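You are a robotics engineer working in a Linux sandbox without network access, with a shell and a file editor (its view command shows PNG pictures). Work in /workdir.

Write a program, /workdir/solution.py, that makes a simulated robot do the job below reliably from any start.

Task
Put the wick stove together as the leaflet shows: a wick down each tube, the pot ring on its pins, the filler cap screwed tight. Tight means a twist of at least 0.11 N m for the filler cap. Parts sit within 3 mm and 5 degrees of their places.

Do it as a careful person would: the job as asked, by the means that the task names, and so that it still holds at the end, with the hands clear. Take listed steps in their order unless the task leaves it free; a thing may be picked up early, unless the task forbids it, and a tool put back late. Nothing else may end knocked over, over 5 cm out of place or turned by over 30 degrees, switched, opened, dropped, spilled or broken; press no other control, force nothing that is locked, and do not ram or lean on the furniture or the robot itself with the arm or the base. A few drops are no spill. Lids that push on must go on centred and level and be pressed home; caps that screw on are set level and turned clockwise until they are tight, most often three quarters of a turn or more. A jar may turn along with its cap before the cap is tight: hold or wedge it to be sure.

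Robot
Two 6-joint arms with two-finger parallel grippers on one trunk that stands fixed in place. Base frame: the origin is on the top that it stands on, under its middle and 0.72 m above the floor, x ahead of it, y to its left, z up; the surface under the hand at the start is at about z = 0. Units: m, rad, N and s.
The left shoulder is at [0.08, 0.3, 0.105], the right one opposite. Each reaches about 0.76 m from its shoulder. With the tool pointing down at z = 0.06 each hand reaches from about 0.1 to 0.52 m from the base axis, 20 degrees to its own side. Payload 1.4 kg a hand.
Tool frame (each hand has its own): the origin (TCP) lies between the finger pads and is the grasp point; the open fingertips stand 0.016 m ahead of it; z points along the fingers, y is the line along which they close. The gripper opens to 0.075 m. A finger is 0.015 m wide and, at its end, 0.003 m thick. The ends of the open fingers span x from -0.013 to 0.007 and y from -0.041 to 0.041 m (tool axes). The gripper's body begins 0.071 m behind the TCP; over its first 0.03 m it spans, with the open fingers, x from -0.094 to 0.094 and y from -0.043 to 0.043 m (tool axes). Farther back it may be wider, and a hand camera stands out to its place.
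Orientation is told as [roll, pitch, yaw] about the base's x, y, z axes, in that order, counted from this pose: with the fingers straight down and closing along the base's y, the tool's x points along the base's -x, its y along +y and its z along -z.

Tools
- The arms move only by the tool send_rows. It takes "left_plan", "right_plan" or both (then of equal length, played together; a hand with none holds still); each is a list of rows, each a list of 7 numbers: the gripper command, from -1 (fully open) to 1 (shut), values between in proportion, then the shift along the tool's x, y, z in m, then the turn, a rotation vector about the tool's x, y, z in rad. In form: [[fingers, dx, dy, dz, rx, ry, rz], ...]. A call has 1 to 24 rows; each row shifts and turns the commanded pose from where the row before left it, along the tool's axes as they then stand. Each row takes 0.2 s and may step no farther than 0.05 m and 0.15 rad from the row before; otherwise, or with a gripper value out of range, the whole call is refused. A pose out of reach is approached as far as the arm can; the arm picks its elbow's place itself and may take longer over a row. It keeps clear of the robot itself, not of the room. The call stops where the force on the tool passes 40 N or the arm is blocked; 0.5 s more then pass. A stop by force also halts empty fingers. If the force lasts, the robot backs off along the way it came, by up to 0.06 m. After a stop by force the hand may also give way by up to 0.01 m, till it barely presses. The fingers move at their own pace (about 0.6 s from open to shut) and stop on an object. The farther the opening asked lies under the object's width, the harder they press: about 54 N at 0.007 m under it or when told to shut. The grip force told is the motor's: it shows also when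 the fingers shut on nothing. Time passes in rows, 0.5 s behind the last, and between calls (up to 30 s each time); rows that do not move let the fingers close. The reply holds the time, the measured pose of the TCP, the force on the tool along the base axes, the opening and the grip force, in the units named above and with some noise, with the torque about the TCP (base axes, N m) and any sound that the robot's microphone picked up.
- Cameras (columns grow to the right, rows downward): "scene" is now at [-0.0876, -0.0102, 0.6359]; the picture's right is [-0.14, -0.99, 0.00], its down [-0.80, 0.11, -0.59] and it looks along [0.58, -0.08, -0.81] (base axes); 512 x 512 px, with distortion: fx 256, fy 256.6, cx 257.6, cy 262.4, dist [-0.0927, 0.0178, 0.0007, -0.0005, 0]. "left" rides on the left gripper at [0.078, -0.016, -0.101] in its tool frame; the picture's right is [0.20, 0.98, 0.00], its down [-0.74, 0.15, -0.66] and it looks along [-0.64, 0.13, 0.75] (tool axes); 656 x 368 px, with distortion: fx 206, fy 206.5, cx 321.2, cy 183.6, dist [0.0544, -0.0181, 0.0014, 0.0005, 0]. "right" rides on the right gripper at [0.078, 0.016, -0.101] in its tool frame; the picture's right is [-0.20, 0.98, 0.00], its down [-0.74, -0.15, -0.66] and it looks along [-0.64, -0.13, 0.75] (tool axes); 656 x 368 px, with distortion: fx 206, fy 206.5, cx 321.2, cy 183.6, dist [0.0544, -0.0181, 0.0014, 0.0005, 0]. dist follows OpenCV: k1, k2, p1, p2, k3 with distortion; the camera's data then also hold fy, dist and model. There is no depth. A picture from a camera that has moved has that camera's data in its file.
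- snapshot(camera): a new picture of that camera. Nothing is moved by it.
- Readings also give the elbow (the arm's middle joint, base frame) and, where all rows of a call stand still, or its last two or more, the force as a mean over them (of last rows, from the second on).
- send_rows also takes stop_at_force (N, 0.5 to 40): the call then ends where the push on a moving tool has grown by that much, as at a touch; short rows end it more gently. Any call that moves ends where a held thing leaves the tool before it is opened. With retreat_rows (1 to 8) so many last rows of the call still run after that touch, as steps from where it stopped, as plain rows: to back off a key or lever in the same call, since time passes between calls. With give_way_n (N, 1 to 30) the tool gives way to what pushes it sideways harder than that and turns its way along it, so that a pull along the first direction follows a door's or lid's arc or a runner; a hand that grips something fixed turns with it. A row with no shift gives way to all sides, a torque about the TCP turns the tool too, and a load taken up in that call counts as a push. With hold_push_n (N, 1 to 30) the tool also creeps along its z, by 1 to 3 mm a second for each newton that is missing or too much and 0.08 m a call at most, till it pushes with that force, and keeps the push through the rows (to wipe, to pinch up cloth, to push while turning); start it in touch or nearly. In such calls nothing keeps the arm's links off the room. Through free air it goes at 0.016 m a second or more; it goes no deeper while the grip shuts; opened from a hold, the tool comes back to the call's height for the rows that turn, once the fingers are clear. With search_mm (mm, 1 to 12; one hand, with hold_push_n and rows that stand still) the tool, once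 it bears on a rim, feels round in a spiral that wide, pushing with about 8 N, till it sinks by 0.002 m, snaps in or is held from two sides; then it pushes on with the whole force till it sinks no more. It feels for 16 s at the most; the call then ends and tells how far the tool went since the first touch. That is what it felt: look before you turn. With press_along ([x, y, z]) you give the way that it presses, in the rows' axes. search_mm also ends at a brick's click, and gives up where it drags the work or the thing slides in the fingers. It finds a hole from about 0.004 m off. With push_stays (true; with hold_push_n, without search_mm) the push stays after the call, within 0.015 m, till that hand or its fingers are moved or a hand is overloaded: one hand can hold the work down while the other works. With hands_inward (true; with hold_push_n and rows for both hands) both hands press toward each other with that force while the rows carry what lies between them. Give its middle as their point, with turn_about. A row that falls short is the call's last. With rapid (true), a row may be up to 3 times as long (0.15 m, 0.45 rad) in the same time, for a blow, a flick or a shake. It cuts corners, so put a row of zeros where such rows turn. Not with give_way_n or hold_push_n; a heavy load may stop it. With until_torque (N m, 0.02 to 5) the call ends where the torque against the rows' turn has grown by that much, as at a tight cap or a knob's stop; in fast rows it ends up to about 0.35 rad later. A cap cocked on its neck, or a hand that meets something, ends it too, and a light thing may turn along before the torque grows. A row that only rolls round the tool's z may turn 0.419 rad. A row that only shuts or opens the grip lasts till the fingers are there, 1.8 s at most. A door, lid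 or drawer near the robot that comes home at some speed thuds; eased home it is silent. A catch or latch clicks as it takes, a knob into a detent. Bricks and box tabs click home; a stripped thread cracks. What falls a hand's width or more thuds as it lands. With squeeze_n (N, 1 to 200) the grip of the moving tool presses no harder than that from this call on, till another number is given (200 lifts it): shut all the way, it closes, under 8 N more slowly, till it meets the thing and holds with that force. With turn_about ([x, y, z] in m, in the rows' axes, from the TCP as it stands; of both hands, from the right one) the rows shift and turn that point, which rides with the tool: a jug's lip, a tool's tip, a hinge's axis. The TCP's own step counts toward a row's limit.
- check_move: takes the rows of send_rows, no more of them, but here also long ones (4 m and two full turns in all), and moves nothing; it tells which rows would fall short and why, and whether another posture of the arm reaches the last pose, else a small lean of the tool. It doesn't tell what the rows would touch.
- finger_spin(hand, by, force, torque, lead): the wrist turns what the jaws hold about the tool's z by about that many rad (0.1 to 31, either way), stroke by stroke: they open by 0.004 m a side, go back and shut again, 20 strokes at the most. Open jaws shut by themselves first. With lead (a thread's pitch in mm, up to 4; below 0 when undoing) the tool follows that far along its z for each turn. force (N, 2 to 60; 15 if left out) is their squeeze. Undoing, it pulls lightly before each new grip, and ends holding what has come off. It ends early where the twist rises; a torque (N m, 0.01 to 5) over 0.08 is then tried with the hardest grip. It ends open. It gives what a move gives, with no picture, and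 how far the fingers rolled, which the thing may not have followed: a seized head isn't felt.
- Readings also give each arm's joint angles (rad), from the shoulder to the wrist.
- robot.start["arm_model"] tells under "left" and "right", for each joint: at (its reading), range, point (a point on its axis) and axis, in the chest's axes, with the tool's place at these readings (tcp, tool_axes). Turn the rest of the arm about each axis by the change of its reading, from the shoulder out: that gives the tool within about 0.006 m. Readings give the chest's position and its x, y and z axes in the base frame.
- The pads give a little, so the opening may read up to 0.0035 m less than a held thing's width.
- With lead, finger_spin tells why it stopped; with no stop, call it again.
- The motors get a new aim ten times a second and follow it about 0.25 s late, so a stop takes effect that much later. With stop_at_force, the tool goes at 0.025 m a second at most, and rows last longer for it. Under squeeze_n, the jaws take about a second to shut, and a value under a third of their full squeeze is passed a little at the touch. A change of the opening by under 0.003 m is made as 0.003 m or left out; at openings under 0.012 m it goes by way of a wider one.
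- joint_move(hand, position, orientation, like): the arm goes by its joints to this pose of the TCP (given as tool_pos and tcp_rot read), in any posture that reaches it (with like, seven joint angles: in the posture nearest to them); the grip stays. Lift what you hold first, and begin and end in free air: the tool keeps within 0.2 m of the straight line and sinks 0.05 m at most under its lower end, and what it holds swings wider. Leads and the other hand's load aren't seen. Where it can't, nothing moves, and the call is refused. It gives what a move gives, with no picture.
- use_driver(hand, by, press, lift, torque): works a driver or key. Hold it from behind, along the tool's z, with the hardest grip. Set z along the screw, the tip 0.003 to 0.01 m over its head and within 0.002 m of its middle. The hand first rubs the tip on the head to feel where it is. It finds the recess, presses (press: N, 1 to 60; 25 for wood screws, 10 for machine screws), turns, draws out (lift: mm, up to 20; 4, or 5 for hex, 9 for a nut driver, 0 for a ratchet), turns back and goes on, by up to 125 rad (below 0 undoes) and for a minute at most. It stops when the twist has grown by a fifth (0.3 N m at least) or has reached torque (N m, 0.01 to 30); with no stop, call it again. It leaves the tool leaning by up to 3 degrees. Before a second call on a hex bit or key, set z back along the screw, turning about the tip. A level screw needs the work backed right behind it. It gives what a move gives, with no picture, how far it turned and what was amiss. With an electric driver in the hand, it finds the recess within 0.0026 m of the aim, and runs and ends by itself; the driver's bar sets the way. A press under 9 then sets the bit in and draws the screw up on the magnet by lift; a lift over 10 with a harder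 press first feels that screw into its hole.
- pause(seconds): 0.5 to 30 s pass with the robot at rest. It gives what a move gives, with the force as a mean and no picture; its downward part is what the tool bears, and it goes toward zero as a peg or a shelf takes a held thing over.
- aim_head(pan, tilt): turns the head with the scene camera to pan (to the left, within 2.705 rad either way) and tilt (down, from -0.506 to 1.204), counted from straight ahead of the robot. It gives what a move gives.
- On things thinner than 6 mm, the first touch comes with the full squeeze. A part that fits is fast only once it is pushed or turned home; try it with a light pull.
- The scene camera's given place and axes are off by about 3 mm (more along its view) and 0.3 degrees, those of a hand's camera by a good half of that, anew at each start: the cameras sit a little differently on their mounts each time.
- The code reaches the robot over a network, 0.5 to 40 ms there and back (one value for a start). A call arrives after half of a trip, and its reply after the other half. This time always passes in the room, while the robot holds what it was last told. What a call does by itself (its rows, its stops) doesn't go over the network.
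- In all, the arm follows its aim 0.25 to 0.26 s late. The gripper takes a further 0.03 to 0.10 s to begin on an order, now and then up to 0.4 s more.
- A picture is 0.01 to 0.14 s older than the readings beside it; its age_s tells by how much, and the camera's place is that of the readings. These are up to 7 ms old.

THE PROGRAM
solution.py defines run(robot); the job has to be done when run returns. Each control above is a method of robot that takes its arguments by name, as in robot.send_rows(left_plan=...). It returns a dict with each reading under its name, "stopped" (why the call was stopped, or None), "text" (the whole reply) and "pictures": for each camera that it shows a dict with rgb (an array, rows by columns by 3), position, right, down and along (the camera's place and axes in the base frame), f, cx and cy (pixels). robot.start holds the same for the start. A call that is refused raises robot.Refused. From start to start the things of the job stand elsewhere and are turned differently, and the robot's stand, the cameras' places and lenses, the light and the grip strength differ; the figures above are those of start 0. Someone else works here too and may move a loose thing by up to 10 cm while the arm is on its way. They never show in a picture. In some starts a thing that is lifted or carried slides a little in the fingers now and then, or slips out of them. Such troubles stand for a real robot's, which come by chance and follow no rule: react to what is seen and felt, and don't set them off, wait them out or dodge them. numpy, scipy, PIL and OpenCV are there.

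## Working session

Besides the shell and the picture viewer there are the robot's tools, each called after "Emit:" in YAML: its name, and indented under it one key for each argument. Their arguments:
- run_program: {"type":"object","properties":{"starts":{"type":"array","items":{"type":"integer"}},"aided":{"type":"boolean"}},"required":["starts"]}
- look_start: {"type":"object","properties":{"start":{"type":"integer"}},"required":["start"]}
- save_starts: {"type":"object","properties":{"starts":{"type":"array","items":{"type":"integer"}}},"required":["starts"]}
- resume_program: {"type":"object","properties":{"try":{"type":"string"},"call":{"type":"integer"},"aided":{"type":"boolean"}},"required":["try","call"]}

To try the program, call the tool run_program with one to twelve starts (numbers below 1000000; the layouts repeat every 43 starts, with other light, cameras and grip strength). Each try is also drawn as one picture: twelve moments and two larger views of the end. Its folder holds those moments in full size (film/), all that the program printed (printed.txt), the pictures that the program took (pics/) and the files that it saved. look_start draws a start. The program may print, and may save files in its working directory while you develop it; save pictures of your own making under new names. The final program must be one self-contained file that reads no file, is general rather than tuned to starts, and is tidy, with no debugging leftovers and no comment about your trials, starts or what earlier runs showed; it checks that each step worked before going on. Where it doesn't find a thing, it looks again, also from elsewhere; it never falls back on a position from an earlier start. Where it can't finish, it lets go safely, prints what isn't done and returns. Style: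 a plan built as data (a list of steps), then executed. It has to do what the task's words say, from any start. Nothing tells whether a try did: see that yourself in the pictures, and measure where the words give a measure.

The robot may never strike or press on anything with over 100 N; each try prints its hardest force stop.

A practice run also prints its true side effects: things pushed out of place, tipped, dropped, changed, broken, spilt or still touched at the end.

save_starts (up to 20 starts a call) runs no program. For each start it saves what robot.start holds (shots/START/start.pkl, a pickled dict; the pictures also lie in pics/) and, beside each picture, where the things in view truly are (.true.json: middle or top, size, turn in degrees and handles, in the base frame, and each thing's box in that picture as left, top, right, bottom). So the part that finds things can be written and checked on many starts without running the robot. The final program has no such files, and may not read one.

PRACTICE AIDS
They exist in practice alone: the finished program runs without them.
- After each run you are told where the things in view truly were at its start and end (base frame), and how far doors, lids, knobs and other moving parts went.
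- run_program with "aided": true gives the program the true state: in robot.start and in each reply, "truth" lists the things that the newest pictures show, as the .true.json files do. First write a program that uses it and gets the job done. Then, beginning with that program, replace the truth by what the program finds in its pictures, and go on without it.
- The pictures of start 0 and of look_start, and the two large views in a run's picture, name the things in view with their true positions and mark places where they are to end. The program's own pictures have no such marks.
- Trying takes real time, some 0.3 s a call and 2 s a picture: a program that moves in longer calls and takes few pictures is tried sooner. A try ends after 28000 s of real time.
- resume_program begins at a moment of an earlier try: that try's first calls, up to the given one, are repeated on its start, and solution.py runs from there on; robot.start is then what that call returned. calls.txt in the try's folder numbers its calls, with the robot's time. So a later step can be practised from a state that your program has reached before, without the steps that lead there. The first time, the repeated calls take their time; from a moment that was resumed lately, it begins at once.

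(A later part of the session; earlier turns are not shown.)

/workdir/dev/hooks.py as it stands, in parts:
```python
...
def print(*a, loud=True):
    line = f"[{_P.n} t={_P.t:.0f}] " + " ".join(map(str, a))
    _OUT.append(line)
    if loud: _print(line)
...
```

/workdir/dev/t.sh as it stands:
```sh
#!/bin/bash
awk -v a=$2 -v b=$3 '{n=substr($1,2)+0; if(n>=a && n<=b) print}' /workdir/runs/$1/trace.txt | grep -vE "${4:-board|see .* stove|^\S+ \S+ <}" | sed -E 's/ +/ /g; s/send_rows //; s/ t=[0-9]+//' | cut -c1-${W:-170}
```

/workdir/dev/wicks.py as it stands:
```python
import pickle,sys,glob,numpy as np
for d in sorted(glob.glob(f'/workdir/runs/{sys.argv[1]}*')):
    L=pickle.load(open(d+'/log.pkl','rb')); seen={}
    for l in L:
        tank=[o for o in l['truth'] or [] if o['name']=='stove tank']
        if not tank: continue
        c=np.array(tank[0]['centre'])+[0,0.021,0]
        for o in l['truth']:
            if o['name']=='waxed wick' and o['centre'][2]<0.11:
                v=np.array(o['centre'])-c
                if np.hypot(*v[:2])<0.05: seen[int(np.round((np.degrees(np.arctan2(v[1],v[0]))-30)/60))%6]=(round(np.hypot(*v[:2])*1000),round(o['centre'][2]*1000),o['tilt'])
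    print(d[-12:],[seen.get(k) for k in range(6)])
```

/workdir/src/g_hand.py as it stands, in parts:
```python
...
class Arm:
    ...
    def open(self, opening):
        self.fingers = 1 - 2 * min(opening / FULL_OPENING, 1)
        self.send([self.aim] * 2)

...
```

Emit:
run_program:
  starts: [172,173,176,178,188,190,191,199,206,208]
  aided: true

```text
start 172: the program ran to its end; ended at 958 s after 550 calls; force stops 0; side effects: none; picture: runs/028_start172/film.png
truly, at the start (base frame, m): waxed wick middle [0.3, 0.145, 0.044], turned -90.0 degrees; waxed wick middle [0.34, 0.145, 0.044], turned -90.0 degrees; waxed wick middle [0.38, 0.145, 0.044], turned -90.0 degrees; waxed wick middle [0.3, 0.105, 0.044], turned -90.0 degrees; waxed wick middle [0.34, 0.105, 0.044], turned -90.0 degrees; waxed wick middle [0.38, 0.105, 0.044], turned -90.0 degrees; inner sleeve middle [0.595, 0.071, 0.029], turned -94.0 degrees; outer sleeve middle [0.231, 0.229, 0.055], turned -112.0 degrees; wind shield middle [0.485, 0.269, 0.043], turned 60.0 degrees; flame spreader middle [0.224, -0.451, 0.028], turned -84.0 degrees; pot ring middle [0.42, -0.386, 0.039], turned -90.0 degrees; filler cap middle [0.295, -0.421, 0.024], turned -40.0 degrees; wick stove leaflet middle [0.628, -0.34, 0.133], turned -90.0 degrees; stove tank middle [0.315, -0.091, 0.111], turned -90.0 degrees; wick board middle [0.36, -0.08, 0.022], turned -90.0 degrees
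truly, at the end (base frame, m): inner sleeve middle [0.314, -0.07, 0.143], turned 5.0 degrees; outer sleeve middle [0.315, -0.07, 0.145], turned -159.0 degrees; wind shield middle [0.315, -0.071, 0.133], turned -13.0 degrees; flame spreader middle [0.314, -0.07, 0.186], turned 13.0 degrees; pot ring middle [0.307, -0.074, 0.207], turned 30.0 degrees; filler cap middle [0.314, -0.198, 0.082], turned 110.0 degrees; stove tank middle [0.315, -0.091, 0.111], turned -90.0 degrees; wick board middle [0.36, -0.08, 0.022], turned -90.0 degrees; wick stove leaflet middle [0.628, -0.34, 0.133], turned -90.0 degrees
[544 t=950] twist on the cap: 0.35 N m
[550 t=958] the stove is put together
[550 t=958] finished; cpu 232

start 173: the program ran to its end; ended at 1046 s after 575 calls; force stops 0; side effects: none; picture: runs/028_start173/film.png
truly, at the start (base frame, m): waxed wick middle [0.3, 0.295, 0.044], turned -90.0 degrees; waxed wick middle [0.34, 0.295, 0.044], turned -90.0 degrees; waxed wick middle [0.38, 0.295, 0.044], turned -90.0 degrees; waxed wick middle [0.3, 0.255, 0.044], turned -90.0 degrees; waxed wick middle [0.34, 0.255, 0.044], turned -90.0 degrees; waxed wick middle [0.38, 0.255, 0.044], turned -90.0 degrees; inner sleeve middle [0.585, 0.153, 0.029], turned -94.0 degrees; outer sleeve middle [0.177, 0.359, 0.052], turned -111.0 degrees; wind shield middle [0.402, 0.41, 0.043], turned 41.0 degrees; flame spreader middle [0.215, -0.236, 0.028], turned -131.0 degrees; pot ring middle [0.42, -0.236, 0.039], turned -90.0 degrees; filler cap middle [0.145, -0.144, 0.009], turned -111.0 degrees; wick board middle [0.36, 0.07, 0.022], turned -90.0 degrees; stove tank middle [0.315, 0.059, 0.111], turned -90.0 degrees; wick stove leaflet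 middle [0.628, -0.19, 0.133], turned -90.0 degrees
truly, at the end (base frame, m): inner sleeve middle [0.314, 0.08, 0.143], turned 51.0 degrees; outer sleeve middle [0.315, 0.079, 0.145], turned 127.0 degrees; wind shield middle [0.315, 0.079, 0.133], turned -29.0 degrees; flame spreader middle [0.314, 0.08, 0.186], turned -97.0 degrees; pot ring middle [0.315, 0.089, 0.207], turned -90.0 degrees; filler cap middle [0.315, -0.048, 0.082], turned 132.0 degrees; stove tank middle [0.315, 0.059, 0.111], turned -90.0 degrees; wick board middle [0.36, 0.07, 0.022], turned -90.0 degrees; wick stove leaflet middle [0.628, -0.19, 0.133], turned -90.0 degrees
[569 t=1036] twist on the cap: 0.41 N m
[575 t=1046] the stove is put together
[575 t=1046] finished; cpu 291

start 176: the program ran to its end; ended at 967 s after 548 calls; force stops 0; side effects: none; picture: runs/028_start176/film.png
truly, at the start (base frame, m): waxed wick middle [0.3, 0.295, 0.044], turned -90.0 degrees; waxed wick middle [0.34, 0.295, 0.044], turned -90.0 degrees; waxed wick middle [0.38, 0.295, 0.044], turned -90.0 degrees; waxed wick middle [0.3, 0.255, 0.044], turned -90.0 degrees; waxed wick middle [0.34, 0.255, 0.044], turned -90.0 degrees; waxed wick middle [0.38, 0.255, 0.044], turned -90.0 degrees; inner sleeve middle [0.496, 0.229, 0.053], turned 21.0 degrees; outer sleeve middle [0.274, 0.387, 0.055], turned -179.0 degrees; wind shield middle [0.542, 0.406, 0.04], turned -2.0 degrees; flame spreader middle [0.199, -0.176, 0.028], turned -128.0 degrees; pot ring middle [0.42, -0.236, 0.039], turned -90.0 degrees; filler cap middle [0.295, -0.297, 0.024], turned -68.0 degrees; wick board middle [0.36, 0.07, 0.022], turned -90.0 degrees; stove tank middle [0.315, 0.059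, 0.111], turned -90.0 degrees; wick stove leaflet middle [0.628, -0.19, 0.133], turned -90.0 degrees
truly, at the end (base frame, m): inner sleeve middle [0.314, 0.079, 0.143], turned -4.0 degrees; outer sleeve middle [0.315, 0.08, 0.145], turned 134.0 degrees; wind shield middle [0.316, 0.079, 0.133], turned -89.0 degrees; flame spreader middle [0.315, 0.08, 0.186], turned -93.0 degrees; pot ring middle [0.314, 0.089, 0.207], turned -91.0 degrees; filler cap middle [0.313, -0.049, 0.082], turned 18.0 degrees; stove tank middle [0.314, 0.059, 0.111], turned -91.0 degrees; wick board middle [0.36, 0.07, 0.022], turned -90.0 degrees; wick stove leaflet middle [0.628, -0.19, 0.133], turned -90.0 degrees
[542 t=959] twist on the cap: 0.45 N m
[548 t=967] the stove is put together
[548 t=967] finished; cpu 266

start 178: the program ran to its end; ended at 1043 s after 578 calls; force stops 0; side effects: none; picture: runs/028_start178/film.png
truly, at the start (base frame, m): waxed wick middle [0.3, 0.195, 0.044], turned -90.0 degrees; waxed wick middle [0.34, 0.195, 0.044], turned -90.0 degrees; waxed wick middle [0.38, 0.195, 0.044], turned -90.0 degrees; waxed wick middle [0.3, 0.155, 0.044], turned -90.0 degrees; waxed wick middle [0.34, 0.155, 0.044], turned -90.0 degrees; waxed wick middle [0.38, 0.155, 0.044], turned -90.0 degrees; inner sleeve middle [0.581, 0.01, 0.029], turned 87.0 degrees; outer sleeve middle [0.207, 0.189, 0.055], turned 38.0 degrees; wind shield middle [0.534, 0.351, 0.039], turned 77.0 degrees; pot ring middle [0.42, -0.336, 0.039], turned -90.0 degrees; filler cap middle [0.174, -0.195, 0.015], turned -99.0 degrees; wick stove leaflet middle [0.628, -0.29, 0.133], turned -90.0 degrees; stove tank middle [0.315, -0.041, 0.111], turned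 -90.0 degrees; wick board middle [0.36, -0.03, 0.022], turned -90.0 degrees
truly, at the end (base frame, m): inner sleeve middle [0.315, -0.02, 0.143], turned -19.0 degrees; outer sleeve middle [0.316, -0.02, 0.145], turned 56.0 degrees; wind shield middle [0.315, -0.02, 0.133], turned 3.0 degrees; flame spreader middle [0.314, -0.02, 0.186], turned 6.0 degrees; pot ring middle [0.307, -0.024, 0.207], turned 30.0 degrees; filler cap middle [0.314, -0.148, 0.082], turned -132.0 degrees; wick stove leaflet middle [0.628, -0.29, 0.133], turned -90.0 degrees; stove tank middle [0.315, -0.041, 0.111], turned -90.0 degrees; wick board middle [0.36, -0.03, 0.022], turned -90.0 degrees
[432 t=759] setback: the right arm fell short
[447 t=801] setback: the right arm fell short
[572 t=1034] twist on the cap: 0.49 N m
[578 t=1043] the stove is put together
[578 t=1043] finished; cpu 291

start 188: the program ran to its end; ended at 872 s after 521 calls; force stops 0; side effects: none; picture: runs/028_start188/film.png
truly, at the start (base frame, m): waxed wick middle [0.3, 0.195, 0.044], turned -90.0 degrees; waxed wick middle [0.34, 0.195, 0.044], turned -90.0 degrees; waxed wick middle [0.38, 0.195, 0.044], turned -90.0 degrees; waxed wick middle [0.3, 0.155, 0.044], turned -90.0 degrees; waxed wick middle [0.34, 0.155, 0.044], turned -90.0 degrees; waxed wick middle [0.38, 0.155, 0.044], turned -90.0 degrees; inner sleeve middle [0.487, 0.043, 0.053], turned -105.0 degrees; outer sleeve middle [0.278, 0.374, 0.055], turned -101.0 degrees; wind shield middle [0.467, 0.35, 0.043], turned -45.0 degrees; pot ring middle [0.42, -0.336, 0.039], turned -90.0 degrees; filler cap middle [0.183, -0.185, 0.016], turned 5.0 degrees; wick stove leaflet middle [0.628, -0.29,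 0.133], turned -90.0 degrees; stove tank middle [0.315, -0.041, 0.111], turned -90.0 degrees; wick board middle [0.36, -0.03, 0.022], turned -90.0 degrees
truly, at the end (base frame, m): inner sleeve middle [0.315, -0.02, 0.143], turned -117.0 degrees; outer sleeve middle [0.315, -0.021, 0.145], turned -136.0 degrees; wind shield middle [0.316, -0.02, 0.133], turned -129.0 degrees; flame spreader middle [0.314, -0.02, 0.186], turned 25.0 degrees; pot ring middle [0.307, -0.025, 0.207], turned 30.0 degrees; filler cap middle [0.315, -0.148, 0.082], turned -52.0 degrees; wick stove leaflet middle [0.628, -0.29, 0.133], turned -90.0 degrees; stove tank middle [0.315, -0.041, 0.111], turned -90.0 degrees; wick board middle [0.36, -0.03, 0.022], turned -90.0 degrees
[515 t=863] twist on the cap: 0.42 N m
[521 t=872] the stove is put together
[521 t=872] finished; cpu 225

start 190: the program ran to its end; ended at 1158 s after 585 calls; force stops 0; side effects: none; picture: runs/028_start190/film.png
truly, at the start (base frame, m): waxed wick middle [0.34, 0.195, 0.044], turned -90.0 degrees; waxed wick middle [0.38, 0.195, 0.044], turned -90.0 degrees; waxed wick middle [0.34, 0.155, 0.044], turned -90.0 degrees; waxed wick middle [0.38, 0.155, 0.044], turned -90.0 degrees; inner sleeve middle [0.575, 0.196, 0.029], turned -87.0 degrees; outer sleeve middle [0.217, 0.318, 0.055], turned -173.0 degrees; wind shield middle [0.532, 0.357, 0.039], turned -116.0 degrees; flame spreader middle [0.236, -0.361, 0.028], turned -89.0 degrees; pot ring middle [0.42, -0.336, 0.039], turned -90.0 degrees; filler cap middle [0.304, -0.211, 0.024], turned 80.0 degrees; wick stove leaflet middle [0.628, -0.29, 0.133], turned -90.0 degrees; stove tank middle [0.315, -0.041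, 0.111], turned -90.0 degrees; wick board middle [0.36, -0.03, 0.022], turned -90.0 degrees
truly, at the end (base frame, m): inner sleeve middle [0.315, -0.021, 0.143], turned -93.0 degrees; outer sleeve middle [0.316, -0.02, 0.145], turned 102.0 degrees; wind shield middle [0.315, -0.021, 0.133], turned 160.0 degrees; flame spreader middle [0.315, -0.02, 0.186], turned 8.0 degrees; pot ring middle [0.307, -0.025, 0.207], turned 30.0 degrees; filler cap middle [0.316, -0.148, 0.082], turned 121.0 degrees; wick stove leaflet middle [0.628, -0.29, 0.133], turned -90.0 degrees; stove tank middle [0.315, -0.041, 0.111], turned -90.0 degrees; wick board middle [0.36, -0.03, 0.022], turned -90.0 degrees
[579 t=1149] twist on the cap: 0.35 N m
[585 t=1158] the stove is put together
[585 t=1158] finished; cpu 387

start 191: the program ran to its end; ended at 914 s after 533 calls; force stops 0; side effects: none; picture: runs/028_start191/film.png
truly, at the start (base frame, m): waxed wick middle [0.3, 0.245, 0.044], turned -90.0 degrees; waxed wick middle [0.34, 0.245, 0.044], turned -90.0 degrees; waxed wick middle [0.38, 0.245, 0.044], turned -90.0 degrees; waxed wick middle [0.3, 0.205, 0.044], turned -90.0 degrees; waxed wick middle [0.34, 0.205, 0.044], turned -90.0 degrees; waxed wick middle [0.38, 0.205, 0.044], turned -90.0 degrees; inner sleeve middle [0.584, 0.216, 0.029], turned 96.0 degrees; outer sleeve middle [0.204, 0.311, 0.055], turned 62.0 degrees; wind shield middle [0.505, 0.396, 0.043], turned 72.0 degrees; flame spreader middle [0.23, -0.218, 0.028], turned 5.0 degrees; pot ring middle [0.42, -0.286, 0.039], turned -90.0 degrees; filler cap middle [0.253, -0.373, 0.024], turned 95.0 degrees; wick stove leaflet middle [0.633, -0.221, 0.133], turned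 -91.0 degrees; wick board middle [0.36, 0.02, 0.022], turned -90.0 degrees; stove tank middle [0.315, 0.009, 0.111], turned -90.0 degrees
truly, at the end (base frame, m): inner sleeve middle [0.314, 0.029, 0.143], turned 57.0 degrees; outer sleeve middle [0.316, 0.029, 0.145], turned -22.0 degrees; wind shield middle [0.314, 0.029, 0.133], turned 2.0 degrees; flame spreader middle [0.314, 0.029, 0.186], turned 65.0 degrees; pot ring middle [0.306, 0.025, 0.207], turned 30.0 degrees; filler cap middle [0.314, -0.098, 0.082], turned -108.0 degrees; wick stove leaflet middle [0.633, -0.221, 0.133], turned -91.0 degrees; stove tank middle [0.315, 0.009, 0.111], turned -90.0 degrees; wick board middle [0.36, 0.02, 0.022], turned -90.0 degrees
[527 t=905] twist on the cap: 0.38 N m
[533 t=914] the stove is put together
[533 t=914] finished; cpu 228

start 199: the program ran to its end; ended at 1000 s after 564 calls; force stops 0; side effects: none; picture: runs/028_start199/film.png
truly, at the start (base frame, m): waxed wick middle [0.34, 0.195, 0.044], turned -90.0 degrees; waxed wick middle [0.38, 0.195, 0.044], turned -90.0 degrees; waxed wick middle [0.34, 0.155, 0.044], turned -90.0 degrees; waxed wick middle [0.38, 0.155, 0.044], turned -90.0 degrees; inner sleeve middle [0.576, 0.093, 0.029], turned 92.0 degrees; outer sleeve middle [0.22, 0.365, 0.055], turned 135.0 degrees; wind shield middle [0.507, 0.282, 0.043], turned -83.0 degrees; flame spreader middle [0.251, -0.29, 0.028], turned 83.0 degrees; pot ring middle [0.42, -0.336, 0.039], turned -90.0 degrees; filler cap middle [0.177, -0.245, 0.009], turned -68.0 degrees; wick stove leaflet middle [0.628, -0.29, 0.133], turned -90.0 degrees; stove tank middle [0.315, -0.041, 0.111], turned -90.0 degrees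; wick board middle [0.36, -0.03, 0.022], turned -90.0 degrees
truly, at the end (base frame, m): inner sleeve middle [0.315, -0.02, 0.143], turned 105.0 degrees; outer sleeve middle [0.315, -0.021, 0.145], turned 93.0 degrees; wind shield middle [0.315, -0.021, 0.133], turned -157.0 degrees; flame spreader middle [0.315, -0.021, 0.186], turned 153.0 degrees; pot ring middle [0.307, -0.025, 0.207], turned 30.0 degrees; filler cap middle [0.315, -0.148, 0.082], turned 51.0 degrees; wick stove leaflet middle [0.628, -0.29, 0.133], turned -90.0 degrees; stove tank middle [0.315, -0.04, 0.111], turned -90.0 degrees; wick board middle [0.36, -0.03, 0.022], turned -90.0 degrees
[558 t=992] twist on the cap: 0.63 N m
[564 t=1000] the stove is put together
[564 t=1000] finished; cpu 267

start 206: the program ran to its end; ended at 1118 s after 594 calls; force stops 0; side effects: none; picture: runs/028_start206/film.png
truly, at the start (base frame, m): waxed wick middle [0.3, 0.295, 0.044], turned -90.0 degrees; waxed wick middle [0.34, 0.295, 0.044], turned -90.0 degrees; waxed wick middle [0.38, 0.295, 0.044], turned -90.0 degrees; waxed wick middle [0.3, 0.255, 0.044], turned -90.0 degrees; waxed wick middle [0.34, 0.255, 0.044], turned -90.0 degrees; waxed wick middle [0.38, 0.255, 0.044], turned -90.0 degrees; inner sleeve middle [0.585, 0.266, 0.029], turned -86.0 degrees; outer sleeve middle [0.307, 0.449, 0.055], turned 21.0 degrees; wind shield middle [0.476, 0.449, 0.043], turned -161.0 degrees; flame spreader middle [0.266, -0.242, 0.028], turned 1.0 degrees; pot ring middle [0.42, -0.236, 0.039], turned -90.0 degrees; filler cap middle [0.178, -0.105, 0.009], turned 78.0 degrees; wick board middle [0.36, 0.07, 0.022], turned -90.0 degrees; stove tank middle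 [0.315, 0.059, 0.111], turned -90.0 degrees; wick stove leaflet middle [0.628, -0.19, 0.133], turned -90.0 degrees
truly, at the end (base frame, m): inner sleeve middle [0.314, 0.079, 0.143], turned -75.0 degrees; outer sleeve middle [0.315, 0.078, 0.145], turned -53.0 degrees; wind shield middle [0.315, 0.079, 0.133], turned 102.0 degrees; flame spreader middle [0.313, 0.079, 0.186], turned 107.0 degrees; pot ring middle [0.314, 0.089, 0.207], turned -91.0 degrees; filler cap middle [0.313, -0.049, 0.082], turned -174.0 degrees; stove tank middle [0.314, 0.059, 0.111], turned -91.0 degrees; wick board middle [0.36, 0.07, 0.022], turned -90.0 degrees; wick stove leaflet middle [0.628, -0.19, 0.133], turned -90.0 degrees
[295 t=576] setback: the flame spreader isn't where it was
[588 t=1109] twist on the cap: 0.40 N m
[594 t=1118] the stove is put together
[594 t=1118] finished; cpu 343

start 208: the program ran to its end; ended at 1000 s after 554 calls; force stops 0; side effects: none; picture: runs/028_start208/film.png
truly, at the start (base frame, m): waxed wick middle [0.3, 0.295, 0.044], turned -90.0 degrees; waxed wick middle [0.34, 0.295, 0.044], turned -90.0 degrees; waxed wick middle [0.38, 0.295, 0.044], turned -90.0 degrees; waxed wick middle [0.3, 0.255, 0.044], turned -90.0 degrees; waxed wick middle [0.34, 0.255, 0.044], turned -90.0 degrees; waxed wick middle [0.38, 0.255, 0.044], turned -90.0 degrees; inner sleeve middle [0.497, 0.074, 0.053], turned 30.0 degrees; outer sleeve middle [0.237, 0.379, 0.055], turned -114.0 degrees; wind shield middle [0.513, 0.426, 0.043], turned 164.0 degrees; flame spreader middle [0.185, -0.246, 0.024], turned -169.0 degrees; pot ring middle [0.42, -0.236, 0.039], turned -90.0 degrees; filler cap middle [0.183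, -0.129, 0.016], turned -176.0 degrees; wick board middle [0.36, 0.07, 0.022], turned -90.0 degrees; stove tank middle [0.315, 0.059, 0.111], turned -90.0 degrees; wick stove leaflet middle [0.628, -0.19, 0.133], turned -90.0 degrees
truly, at the end (base frame, m): inner sleeve middle [0.315, 0.08, 0.143], turned 41.0 degrees; outer sleeve middle [0.316, 0.079, 0.145], turned 159.0 degrees; wind shield middle [0.315, 0.079, 0.133], turned 76.0 degrees; flame spreader middle [0.315, 0.079, 0.186], turned -76.0 degrees; pot ring middle [0.314, 0.089, 0.207], turned -90.0 degrees; filler cap middle [0.315, -0.048, 0.082], turned 141.0 degrees; stove tank middle [0.315, 0.059, 0.111], turned -90.0 degrees; wick board middle [0.36, 0.07, 0.022], turned -90.0 degrees; wick stove leaflet middle [0.628, -0.19, 0.133], turned -90.0 degrees
[316 t=594] setback: the wind shield isn't where it was
[548 t=991] twist on the cap: 0.46 N m
[554 t=1000] the stove is put together
[554 t=1000] finished; cpu 292
```

```bash
cd /workdir; python3 dev/wicks.py 028; python3 - <<'E'
import pickle,glob
for r in sorted(glob.glob('/workdir/runs/028_*')):
    L=pickle.load(open(r+'/log.pkl','rb')); last={}
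    for l in L:
        for o in l['truth'] or []: last[o['name']]=o
    print(r[-8:],{k[:7]:v['tilt'] for k,v in last.items() if k in('inner sleeve','outer sleeve','wind shield','flame spreader','pot ring','filler cap')})
E
W=170 dev/t.sh 028_start178 420 462 'see .* (stove|board)'
```

```text
028_start172 [(38, 94, 0), (38, 94, 0), (39, 94, 0), (40, 94, 0), (39, 94, 0), (39, 94, 0)]
028_start173 [(39, 94, 0), (39, 94, 0), (39, 94, 0), (39, 94, 0), (40, 94, 0), (39, 94, 0)]
028_start176 [(38, 94, 0), (39, 94, 0), (39, 94, 0), (39, 94, 0), (39, 94, 0), (39, 94, 0)]
028_start178 [(38, 94, 0), (38, 94, 0), (38, 94, 0), (40, 94, 0), (40, 94, 0), (39, 94, 0)]
028_start188 [(38, 94, 0), (40, 94, 0), (38, 94, 0), (39, 94, 0), (39, 94, 0), (38, 94, 0)]
028_start190 [(38, 94, 0), (39, 94, 0), (39, 94, 0), (40, 94, 0), (39, 94, 0), (39, 94, 0)]
028_start191 [(38, 94, 0), (38, 94, 0), (39, 94, 0), (39, 94, 0), (39, 94, 0), (39, 94, 0)]
028_start199 [(38, 94, 0), (38, 94, 0), (38, 94, 0), (39, 94, 0), (40, 94, 0), (40, 94, 0)]
028_start206 [(38, 94, 0), (39, 94, 0), (39, 94, 0), (39, 94, 0), (39, 94, 0), (39, 94, 0)]
028_start208 [(39, 94, 0), (39, 94, 0), (39, 94, 0), (39, 94, 0), (38, 94, 0), (38, 94, 0)]
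start172 {'inner s': 0, 'outer s': 0, 'wind sh': 0, 'flame s': 0, 'pot rin': 0, 'filler ': 0}
start173 {'inner s': 0, 'outer s': 0, 'wind sh': 0, 'flame s': 0, 'pot rin': 0, 'filler ': 0}
start176 {'inner s': 0, 'outer s': 0, 'wind sh': 0, 'flame s': 0, 'pot rin': 0, 'filler ': 0}
start178 {'inner s': 0, 'outer s': 0, 'wind sh': 0, 'flame s': 0, 'pot rin': 0, 'filler ': 0}
start188 {'inner s': 0, 'outer s': 0, 'wind sh': 0, 'pot rin': 0, 'filler ': 0, 'flame s': 0}
start190 {'inner s': 0, 'outer s': 0, 'wind sh': 0, 'flame s': 0, 'pot rin': 0, 'filler ': 0}
start191 {'inner s': 0, 'outer s': 0, 'wind sh': 0, 'flame s': 0, 'pot rin': 0, 'filler ': 0}
start199 {'inner s': 0, 'outer s': 0, 'wind sh': 0, 'flame s': 0, 'pot rin': 0, 'filler ': 0}
start206 {'inner s': 0, 'outer s': 0, 'wind sh': 0, 'flame s': 0, 'pot rin': 0, 'filler ': 0}
start208 {'inner s': 0, 'outer s': 0, 'wind sh': 0, 'flame s': 0, 'pot rin': 0, 'filler ': 0}
[420] right rows=11 p=[ 0.1816 -0.1334 0.1674] F=[0.4, -0.7, 0.5] T=[-0.03, 0.03, 0.02] w=0.0198 g=0.0 
[421] candidate filler cap: ev 28 wit 1 at [ 0.178 -0.192 0.017] tilt 91 looks 1
[422] right rows=12 p=[ 0.1954 -0.2939 0.1601] F=[0.7, -0.1, 0.6] T=[0.05, -0.04, 0.03] w=0.0198 g=0.1 
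[423] candidate filler cap: ev 49 wit 2 at [ 0.178 -0.193 0.017] tilt 90 looks 2
[423] < find cpu 9.3s
[423] off_seat filler cap: side 141.4 up -56.4 tilt 89.7
[423] > post_watch filler cap filler cap 
[424] left rows=24 p=[ 0.3032 -0.0835 0.254 ] F=[0.7, -2.5, 2.2] T=[0.04, 0.0, 0.0] w=0.0183 g=0.1 
[425] left rows=2 p=[ 0.2933 -0.0862 0.2526] F=[0.2, 1.0, -0.9] T=[-0.02, 0.02, 0.0] w=0.0183 g=0.1 
[425] < post_watch cpu 2.6s
[425] move filler cap right cost 4.1 lean 70 grip (0, 0, 0.011) from [ 0.178 -0.193 0.017] tilt 90
[425] > take filler cap 
[426] right rows=2 p=[ 0.1954 -0.2951 0.1604] F=[-1.1, 0.7, -0.6] T=[0.0, -0.04, 0.03] w=0.0458 g=0.0 
[427] right rows=24 p=[ 0.2203 -0.1847 0.0648] F=[1.0, 0.4, -0.5] T=[0.07, 0.01, 0.04] w=0.0458 g=0.0 
[428] right rows=6 p=[ 0.1688 -0.1846 0.0712] F=[0.2, -1.0, -0.2] T=[0.02, -0.01, 0.03] w=0.0458 g=0.1 
[429] see right filler cap: True 0.71/54 0.72/54 moved 1.0mm 2.0deg | err [-0.1 0.7 1.4] tilt 88/89 z [-0.006, 0.036]
[430] right rows=4 p=[ 0.1632 -0.1864 0.0547] F=[0.0, 0.1, -0.3] T=[-0.01, -0.04, 0.03] w=0.0458 g=0.1 
[431] see right filler cap: True 0.73/61 0.75/57 moved 0.8mm 0.4deg | err [-0.1 0.6 0.7] tilt 88/89 z [-0.006, 0.036]
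[432] right rows=5 p=[ 0.1621 -0.1904 0.0355] F=[-0.5, 0.9, 1.1] T=[-0.02, -0.01, -0.04] w=0.0458 g=0.1 ["right hand out of reach, approached as far as the arm can: row 3
[432] < take cpu 1.5s
[432] < fit_part cpu 15.1s
[432] setback: the right arm fell short
[432] > recover 
[433] < recover cpu 0.2s
[433] > fit_part filler cap filler cap
[433] > find 
[433] candidate filler cap: ev 0 wit 0 at [ 0.177 -0.193 0.016] tilt 88 looks 0
[434] right rows=7 p=[ 0.1655 -0.191 0.1221] F=[-0.8, 1.2, -0.7] T=[0.0, -0.02, 0.0] w=0.0458 g=0.0 
[434] > park left 
[435] left rows=18 p=[0.3524 0.2941 0.2158] F=[1.2, -0.8, 3.1] T=[0.02, 0.05, 0.06] w=0.0183 g=0.0 
[435] < park cpu 0.2s
[436] right rows=21 p=[ 0.2126 -0.2362 0.1639] F=[-0.2, -0.2, -1.2] T=[0.02, -0.01, 0.04] w=0.0458 g=0.1 
[437] candidate filler cap: ev 18 wit 1 at [ 0.178 -0.192 0.017] tilt 88 looks 1
[438] right rows=8 p=[ 0.1293 -0.1517 0.1655] F=[1.7, 1.0, 3.0] T=[-0.01, 0.03, 0.01] w=0.0458 g=0.0 
[439] candidate filler cap: ev 38 wit 2 at [ 0.178 -0.192 0.016] tilt 89 looks 2
[439] < find cpu 11.0s
[439] off_seat filler cap: side 141.0 up -56.6 tilt 89.5
[439] > post_watch filler cap filler cap 
[440] left rows=17 p=[ 0.3397 -0.0529 0.2869] F=[0.5, -1.4, 0.8] T=[0.04, 0.01, 0.02] w=0.0183 g=0.0 
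[440] < post_watch cpu 2.1s
[440] move filler cap right cost 5.7 lean 70 grip (0, 0, 0.011) from [ 0.178 -0.192 0.016] tilt 89
[440] > take filler cap 
[441] right rows=2 p=[ 0.1292 -0.1518 0.1654] F=[0.0, 0.4, 0.2] T=[-0.04, 0.03, 0.02] w=0.0458 g=0.1 
[442] right rows=24 p=[ 0.1672 -0.1834 0.0718] F=[-0.6, 0.6, 0.9] T=[-0.06, 0.04, -0.08] w=0.0458 g=0.1 
[443] right rows=2 p=[ 0.1673 -0.1824 0.0709] F=[-0.5, 1.4, 0.4] T=[0.01, -0.01, 0.0] w=0.0458 g=0.0 
[444] see right filler cap: True 0.72/55 0.74/55 moved 1.5mm 2.0deg | err [-0.2 0.5 1. ] tilt 88/89 z [-0.006, 0.036]
[445] right rows=4 p=[ 0.1648 -0.1884 0.0539] F=[-0.2, 0.2, 1.0] T=[-0.05, -0.01, 0.0] w=0.0458 g=0.1 
[446] see right filler cap: True 0.73/61 0.74/60 moved 0.4mm 0.4deg | err [-0.2 0.7 0.8] tilt 87/89 z [-0.006, 0.036]
[447] right rows=5 p=[ 0.1633 -0.1901 0.036 ] F=[1.1, -0.5, 2.2] T=[-0.09, -0.01, 0.01] w=0.0458 g=0.1 ["right hand out of reach, approached as far as the arm can: row 3 
[447] < take cpu 0.5s
[447] < fit_part cpu 15.1s
[447] setback: the right arm fell short
[447] > recover 
[448] < recover cpu 0.1s
[448] > fit_part filler cap filler cap
[448] > find 
[448] candidate filler cap: ev 0 wit 0 at [ 0.178 -0.193 0.016] tilt 87 looks 0
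[449] right rows=7 p=[ 0.1648 -0.1919 0.124 ] F=[0.4, -1.4, -1.7] T=[-0.05, -0.01, 0.06] w=0.0458 g=0.1 
[450] right rows=24 p=[ 0.1991 -0.2994 0.168 ] F=[0.9, -0.6, -0.7] T=[0.0, -0.05, 0.06] w=0.0458 g=0.1 
[451] right rows=1 p=[ 0.1991 -0.2996 0.168 ] F=[0.5, 0.7, 0.1] T=[-0.04, 0.05, -0.01] w=0.0458 g=0.0 
[452] candidate filler cap: ev 22 wit 1 at [ 0.178 -0.192 0.017] tilt 88 looks 1
[453] left rows=20 p=[ 0.1469 -0.0873 0.1821] F=[-0.4, -0.1, 1.6] T=[0.03, 0.0, 0.0] w=0.0183 g=0.2 
[454] candidate filler cap: ev 38 wit 2 at [ 0.178 -0.193 0.017] tilt 89 looks 2
[454] < find cpu 8.5s
[454] off_seat filler cap: side 140.9 up -56.3 tilt 88.9
[454] > post_watch filler cap filler cap 
[455] left rows=17 p=[ 0.355 -0.1208 0.3036] F=[-0.5, 0.2, -0.2] T=[0.05, 0.01, -0.02] w=0.0183 g=0.0 
[455] < post_watch cpu 2.1s
[455] move filler cap right cost 5.8 lean -60 grip (0, 0, 0.011) from [ 0.178 -0.193 0.017] tilt 89
[455] > take filler cap 
[456] right rows=2 p=[ 0.1991 -0.2996 0.1678] F=[0.7, 0.2, 0.4] T=[-0.04, 0.0, 0.01] w=0.0458 g=0.1 
[457] right rows=16 p=[ 0.1666 -0.1922 0.0756] F=[-0.2, -0.2, -0.2] T=[0.03, 0.02, 0.04] w=0.0458 g=0.1 
[458] see right filler cap: True 0.86/50 0.88/50 moved 0.7mm 1.1deg | err [0.7 1.3 1. ] tilt 90/89 z [-0.006, 0.036]
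[459] right rows=4 p=[ 0.1637 -0.1888 0.0529] F=[0.3, 0.7, 0.2] T=[0.01, 0.04, -0.01] w=0.0458 g=0.0 
[460] see right filler cap: True 0.85/51 0.85/50 moved 0.3mm 0.3deg | err [0.8 1.3 0.9] tilt 90/89 z [-0.006, 0.036]
[461] right rows=5 p=[ 0.1657 -0.1911 0.0249] F=[-0.7, 0.0, 1.6] T=[-0.01, 0.02, -0.02] w=0.0458 g=0.1 
[462] right rows=3 p=[ 0.1639 -0.19 0.0241] F=[0.9, -0.6, -0.1] T=[0.01, -0.01, 0.01] w=0.0458 g=0.1 
```

```bash
cd /workdir; grep -h "out of reach" runs/02[3-8]*/trace.txt | cut -c1-520 | head; grep -c . runs/028_start178/trace.txt; grep -h "setback" runs/02[5-8]*/trace.txt | sed 's/^\[[0-9]*\] //' | sort | uniq -c | sort -rn
```

```text
[424 t=722]    send_rows right rows=5 p=[ 0.1291 -0.1964  0.0441] F=[0.0, -0.1, 0.9] T=[-0.05, -0.04, 0.0] w=0.0456 g=0.1   ["right hand out of reach, approached as far as the arm can: row 2 (row 2: the arm would meet the robot's body; short by 0.01 m and 0.0 rad)"]
[441 t=730]    send_rows right rows=24 p=[ 0.0146 -0.1814  0.0799] F=[-0.6, -1.7, 0.3] T=[0.01, 0.02, 0.0] w=0.0459 g=0.1   ["right hand out of reach, approached as far as the arm can: row 24 (row 24: the arm would meet the robot's body; short by 0.011 m and 0.087 rad)"]
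[504 t=858]    send_rows left rows=24 p=[ 0.2518 -0.0826  0.242 ] F=[1.4, -4.1, 3.4] T=[0.03, 0.07, 0.0] w=0.0185 g=0.1   ['left hand out of reach, approached as far as the arm can: row 19 (row 19: the arm would meet the other arm; short by 0.004 m and 0.0 rad)']
[301 t=501]    send_rows left rows=5 p=[ 0.1757 -0.251   0.051 ] F=[0.3, 0.0, 0.5] T=[0.05, 0.01, 0.02] w=0.0337 g=0.0   ['left hand out of reach, approached as far as the arm can: row 4 (row 4: the arm would meet the other arm; short by 0.005 m and 0.0 rad)']
[498 t=822]    send_rows left rows=24 p=[ 0.2385 -0.1061  0.2054] F=[-1.7, 2.0, -2.4] T=[-0.05, -0.02, 0.01] w=0.0182 g=0.0   ['left hand out of reach, approached as far as the arm can: row 5 (row 5: the arm would meet the other arm; short by 0.023 m and 0.07 rad)']
[523 t=844]    send_rows left rows=24 p=[ 0.2077 -0.1062  0.1633] F=[0.6, -1.3, 1.7] T=[0.01, 0.0, 0.01] w=0.0182 g=0.0   ['left hand out of reach, approached as far as the arm can: row 3 (row 3: the arm would meet the other arm; short by 0.02 m and 0.07 rad)']
[309 t=633]    send_rows left rows=5 p=[0.3029 0.3225 0.1365] F=[0.1, -0.8, -0.4] T=[-0.07, 0.0, 0.01] w=0.075 g=0.1   ['left hand out of reach, approached as far as the arm can: row 4 (row 4: joint 4 at its end (1 is at the shoulder); short by 0.003 m and 0.0 rad)']
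[462 t=787]    send_rows right rows=5 p=[ 0.1642 -0.1901  0.0353] F=[-1.1, 0.4, 2.0] T=[-0.03, 0.01, -0.06] w=0.0458 g=0.1   ["right hand out of reach, approached as far as the arm can: row 3 (row 3: the arm would meet the robot's body; short by 0.007 m and 0.0 rad)"]
[432 t=759]    send_rows right rows=5 p=[ 0.1621 -0.1904  0.0355] F=[-0.5, 0.9, 1.1] T=[-0.02, -0.01, -0.04] w=0.0458 g=0.1   ["right hand out of reach, approached as far as the arm can: row 3 (row 3: the arm would meet the robot's body; short by 0.007 m and 0.0 rad)"]
[447 t=801]    send_rows right rows=5 p=[ 0.1633 -0.1901  0.036 ] F=[1.1, -0.5, 2.2] T=[-0.09, -0.01, 0.01] w=0.0458 g=0.1   ["right hand out of reach, approached as far as the arm can: row 3 (row 3: the arm would meet the robot's body; short by 0.008 m and 0.0 rad)"]
1365
      1 [961 t=2173] setback: dev drop
      1 [959 t=2271] setback: dev drop
      1 [93 t=311] setback: no hand can take the wick
      1 [92 t=262] setback: dev drop
      1 [891 t=2051] setback: the inner sleeve doesn't sit in its place
      1 [866 t=2103] setback: dev drop
      1 [848 t=1694] setback: dev drop
      1 [829 t=1876] setback: dev drop
      1 [777 t=1565] setback: something is in the way of the right hand
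      1 [776 t=1940] setback: the flame spreader isn't where it was
      1 [77 t=176] setback: dev drop
      1 [764 t=1909] setback: the flame spreader isn't where it was
      1 [76 t=261] setback: the wick isn't where it was
      1 [754 t=1887] setback: the flame spreader isn't where it was
      1 [744 t=1864] setback: the flame spreader isn't where it was
      1 [740 t=1496] setback: dev drop
      1 [728 t=1713] setback: the inner sleeve isn't to be seen in the hand
      1 [725 t=1807] setback: the flame spreader isn't where it was
      1 [712 t=1685] setback: something is in the way of the left hand
      1 [709 t=1508] setback: the filler cap isn't to be found
      1 [680 t=1288] setback: dev drop
      1 [675 t=1381] setback: the outer sleeve isn't to be seen in the hand
      1 [673 t=1681] setback: dev drop
      1 [665 t=1373] setback: the filler cap isn't to be found
      1 [661 t=1362] setback: dev drop
      1 [624 t=1486] setback: dev drop
      1 [620 t=1238] setback: the filler cap isn't to be found
      1 [62 t=212] setback: dev drop
      1 [613 t=1166] setback: dev drop
      1 [600 t=1273] setback: the wind shield isn't to be seen in the hand
      1 [582 t=1442] setback: the inner sleeve isn't to be found
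      1 [572 t=1077] setback: the filler cap isn't where it was
      1 [561 t=1206] setback: the wind shield isn't to be seen in the hand
      1 [549 t=1347] setback: no hand can take the wick
      1 [549 t=1007] setback: the filler cap isn't to be found
      1 [547 t=1189] setback: dev drop
      1 [542 t=1327] setback: no hand can take the wick
      1 [536 t=1314] setback: the wick isn't where it was
      1 [529 t=1242] setback: the inner sleeve isn't to be found
      1 [523 t=983] setback: dev drop
      1 [518 t=1255] setback: the wick isn't where it was
      1 [504 t=1217] setback: the wick isn't where it was
      1 [499 t=849] setback: the cap isn't on its neck
      1 [490 t=1181] setback: the wick isn't where it was
      1 [476 t=1054] setback: dev drop
      1 [473 t=1141] setback: dev drop
      1 [463 t=1047] setback: dev drop
      1 [462 t=787] setback: the right arm fell short
      1 [447 t=801] setback: the right arm fell short
      1 [432 t=759] setback: the right arm fell short
      1 [401 t=736] setback: no hand can take the outer sleeve
      1 [394 t=716] setback: no hand can take the outer sleeve
      1 [391 t=749] setback: dev drop
      1 [386 t=691] setback: no hand can take the outer sleeve
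      1 [378 t=665] setback: no hand can take the outer sleeve
      1 [370 t=644] setback: something is in the way of the left hand
      1 [357 t=997] setback: the wick isn't to be found
      1 [351 t=601] setback: something is in the way of the left hand
      1 [343 t=655] setback: the outer sleeve isn't where it was
      1 [337 t=801] setback: the fingers missed the wick
      1 [334 t=568] setback: the left arm stopped: stopped in row 18 (left hand): the held thing left the tool; the commanded pose is now the measured one
      1 [316 t=594] setback: the wind shield isn't where it was
      1 [313 t=530] setback: the left arm stopped: stopped in row 6 (left hand): the held thing left the tool; the commanded pose is now the measured one
      1 [312 t=742] setback: the wick isn't to be found
      1 [31 t=133] setback: the right arm has no free way
      1 [307 t=839] setback: no hand can take the wick
      1 [295 t=576] setback: the flame spreader isn't where it was
      1 [292 t=800] setback: the wick isn't where it was
      1 [292 t=617] setback: the flame spreader isn't where it was
      1 [275 t=728] setback: the fingers missed the wick
      1 [275 t=720] setback: dev drop
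      1 [271 t=479] setback: the inner sleeve has slid in the fingers
      1 [269 t=439] setback: dev drop
      1 [264 t=579] setback: the fingers missed the wick
      1 [260 t=462] setback: a pose is out of the left arm's reach
      1 [255 t=431] setback: the right arm stopped: stopped in row 5 (right hand): the held thing left the tool; the commanded pose is now the measured one
      1 [249 t=457] setback: the flame spreader isn't where it was
      1 [249 t=423] setback: the right arm stopped: stopped in row 5 (right hand): the held thing left the tool; the commanded pose is now the measured one
      1 [242 t=533] setback: no hand can take the wick
      1 [233 t=451] setback: the inner sleeve isn't to be seen in the hand
      1 [227 t=592] setback: the fingers missed the wick
      1 [225 t=645] setback: the wick isn't where it was
      1 [215 t=461] setback: dev drop
      1 [202 t=530] setback: the fingers missed the wick
      1 [199 t=568] setback: the wick isn't where it was
      1 [171 t=450] setback: dev drop
      1 [167 t=477] setback: the wick isn't where it was
      1 [1568 t=4237] setback: the filler cap doesn't go into its seat
      1 [1536 t=4212] setback: the filler cap doesn't go into its seat
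      1 [144 t=414] setback: the wick isn't where it was
      1 [1385 t=3850] setback: dev drop
      1 [1332 t=3758] setback: the left arm has no place to go to
      1 [132 t=319] setback: no hand can take the wick
      1 [1290 t=3588] setback: the left arm has no free way
      1 [126 t=302] setback: no hand can take the wick
      1 [1255 t=3444] setback: the outer sleeve isn't to be found
      1 [121 t=291] setback: no hand can take the wick
      1 [1207 t=3259] setback: the outer sleeve isn't to be found
      1 [119 t=333] setback: the wick isn't where it was
      1 [1157 t=3062] setback: the outer sleeve isn't to be found
      1 [115 t=280] setback: dev drop
      1 [1110 t=2854] setback: the outer sleeve isn't to be found
      1 [1106 t=2513] setback: dev drop
      1 [105 t=292] setback: the wick isn't where it was
```

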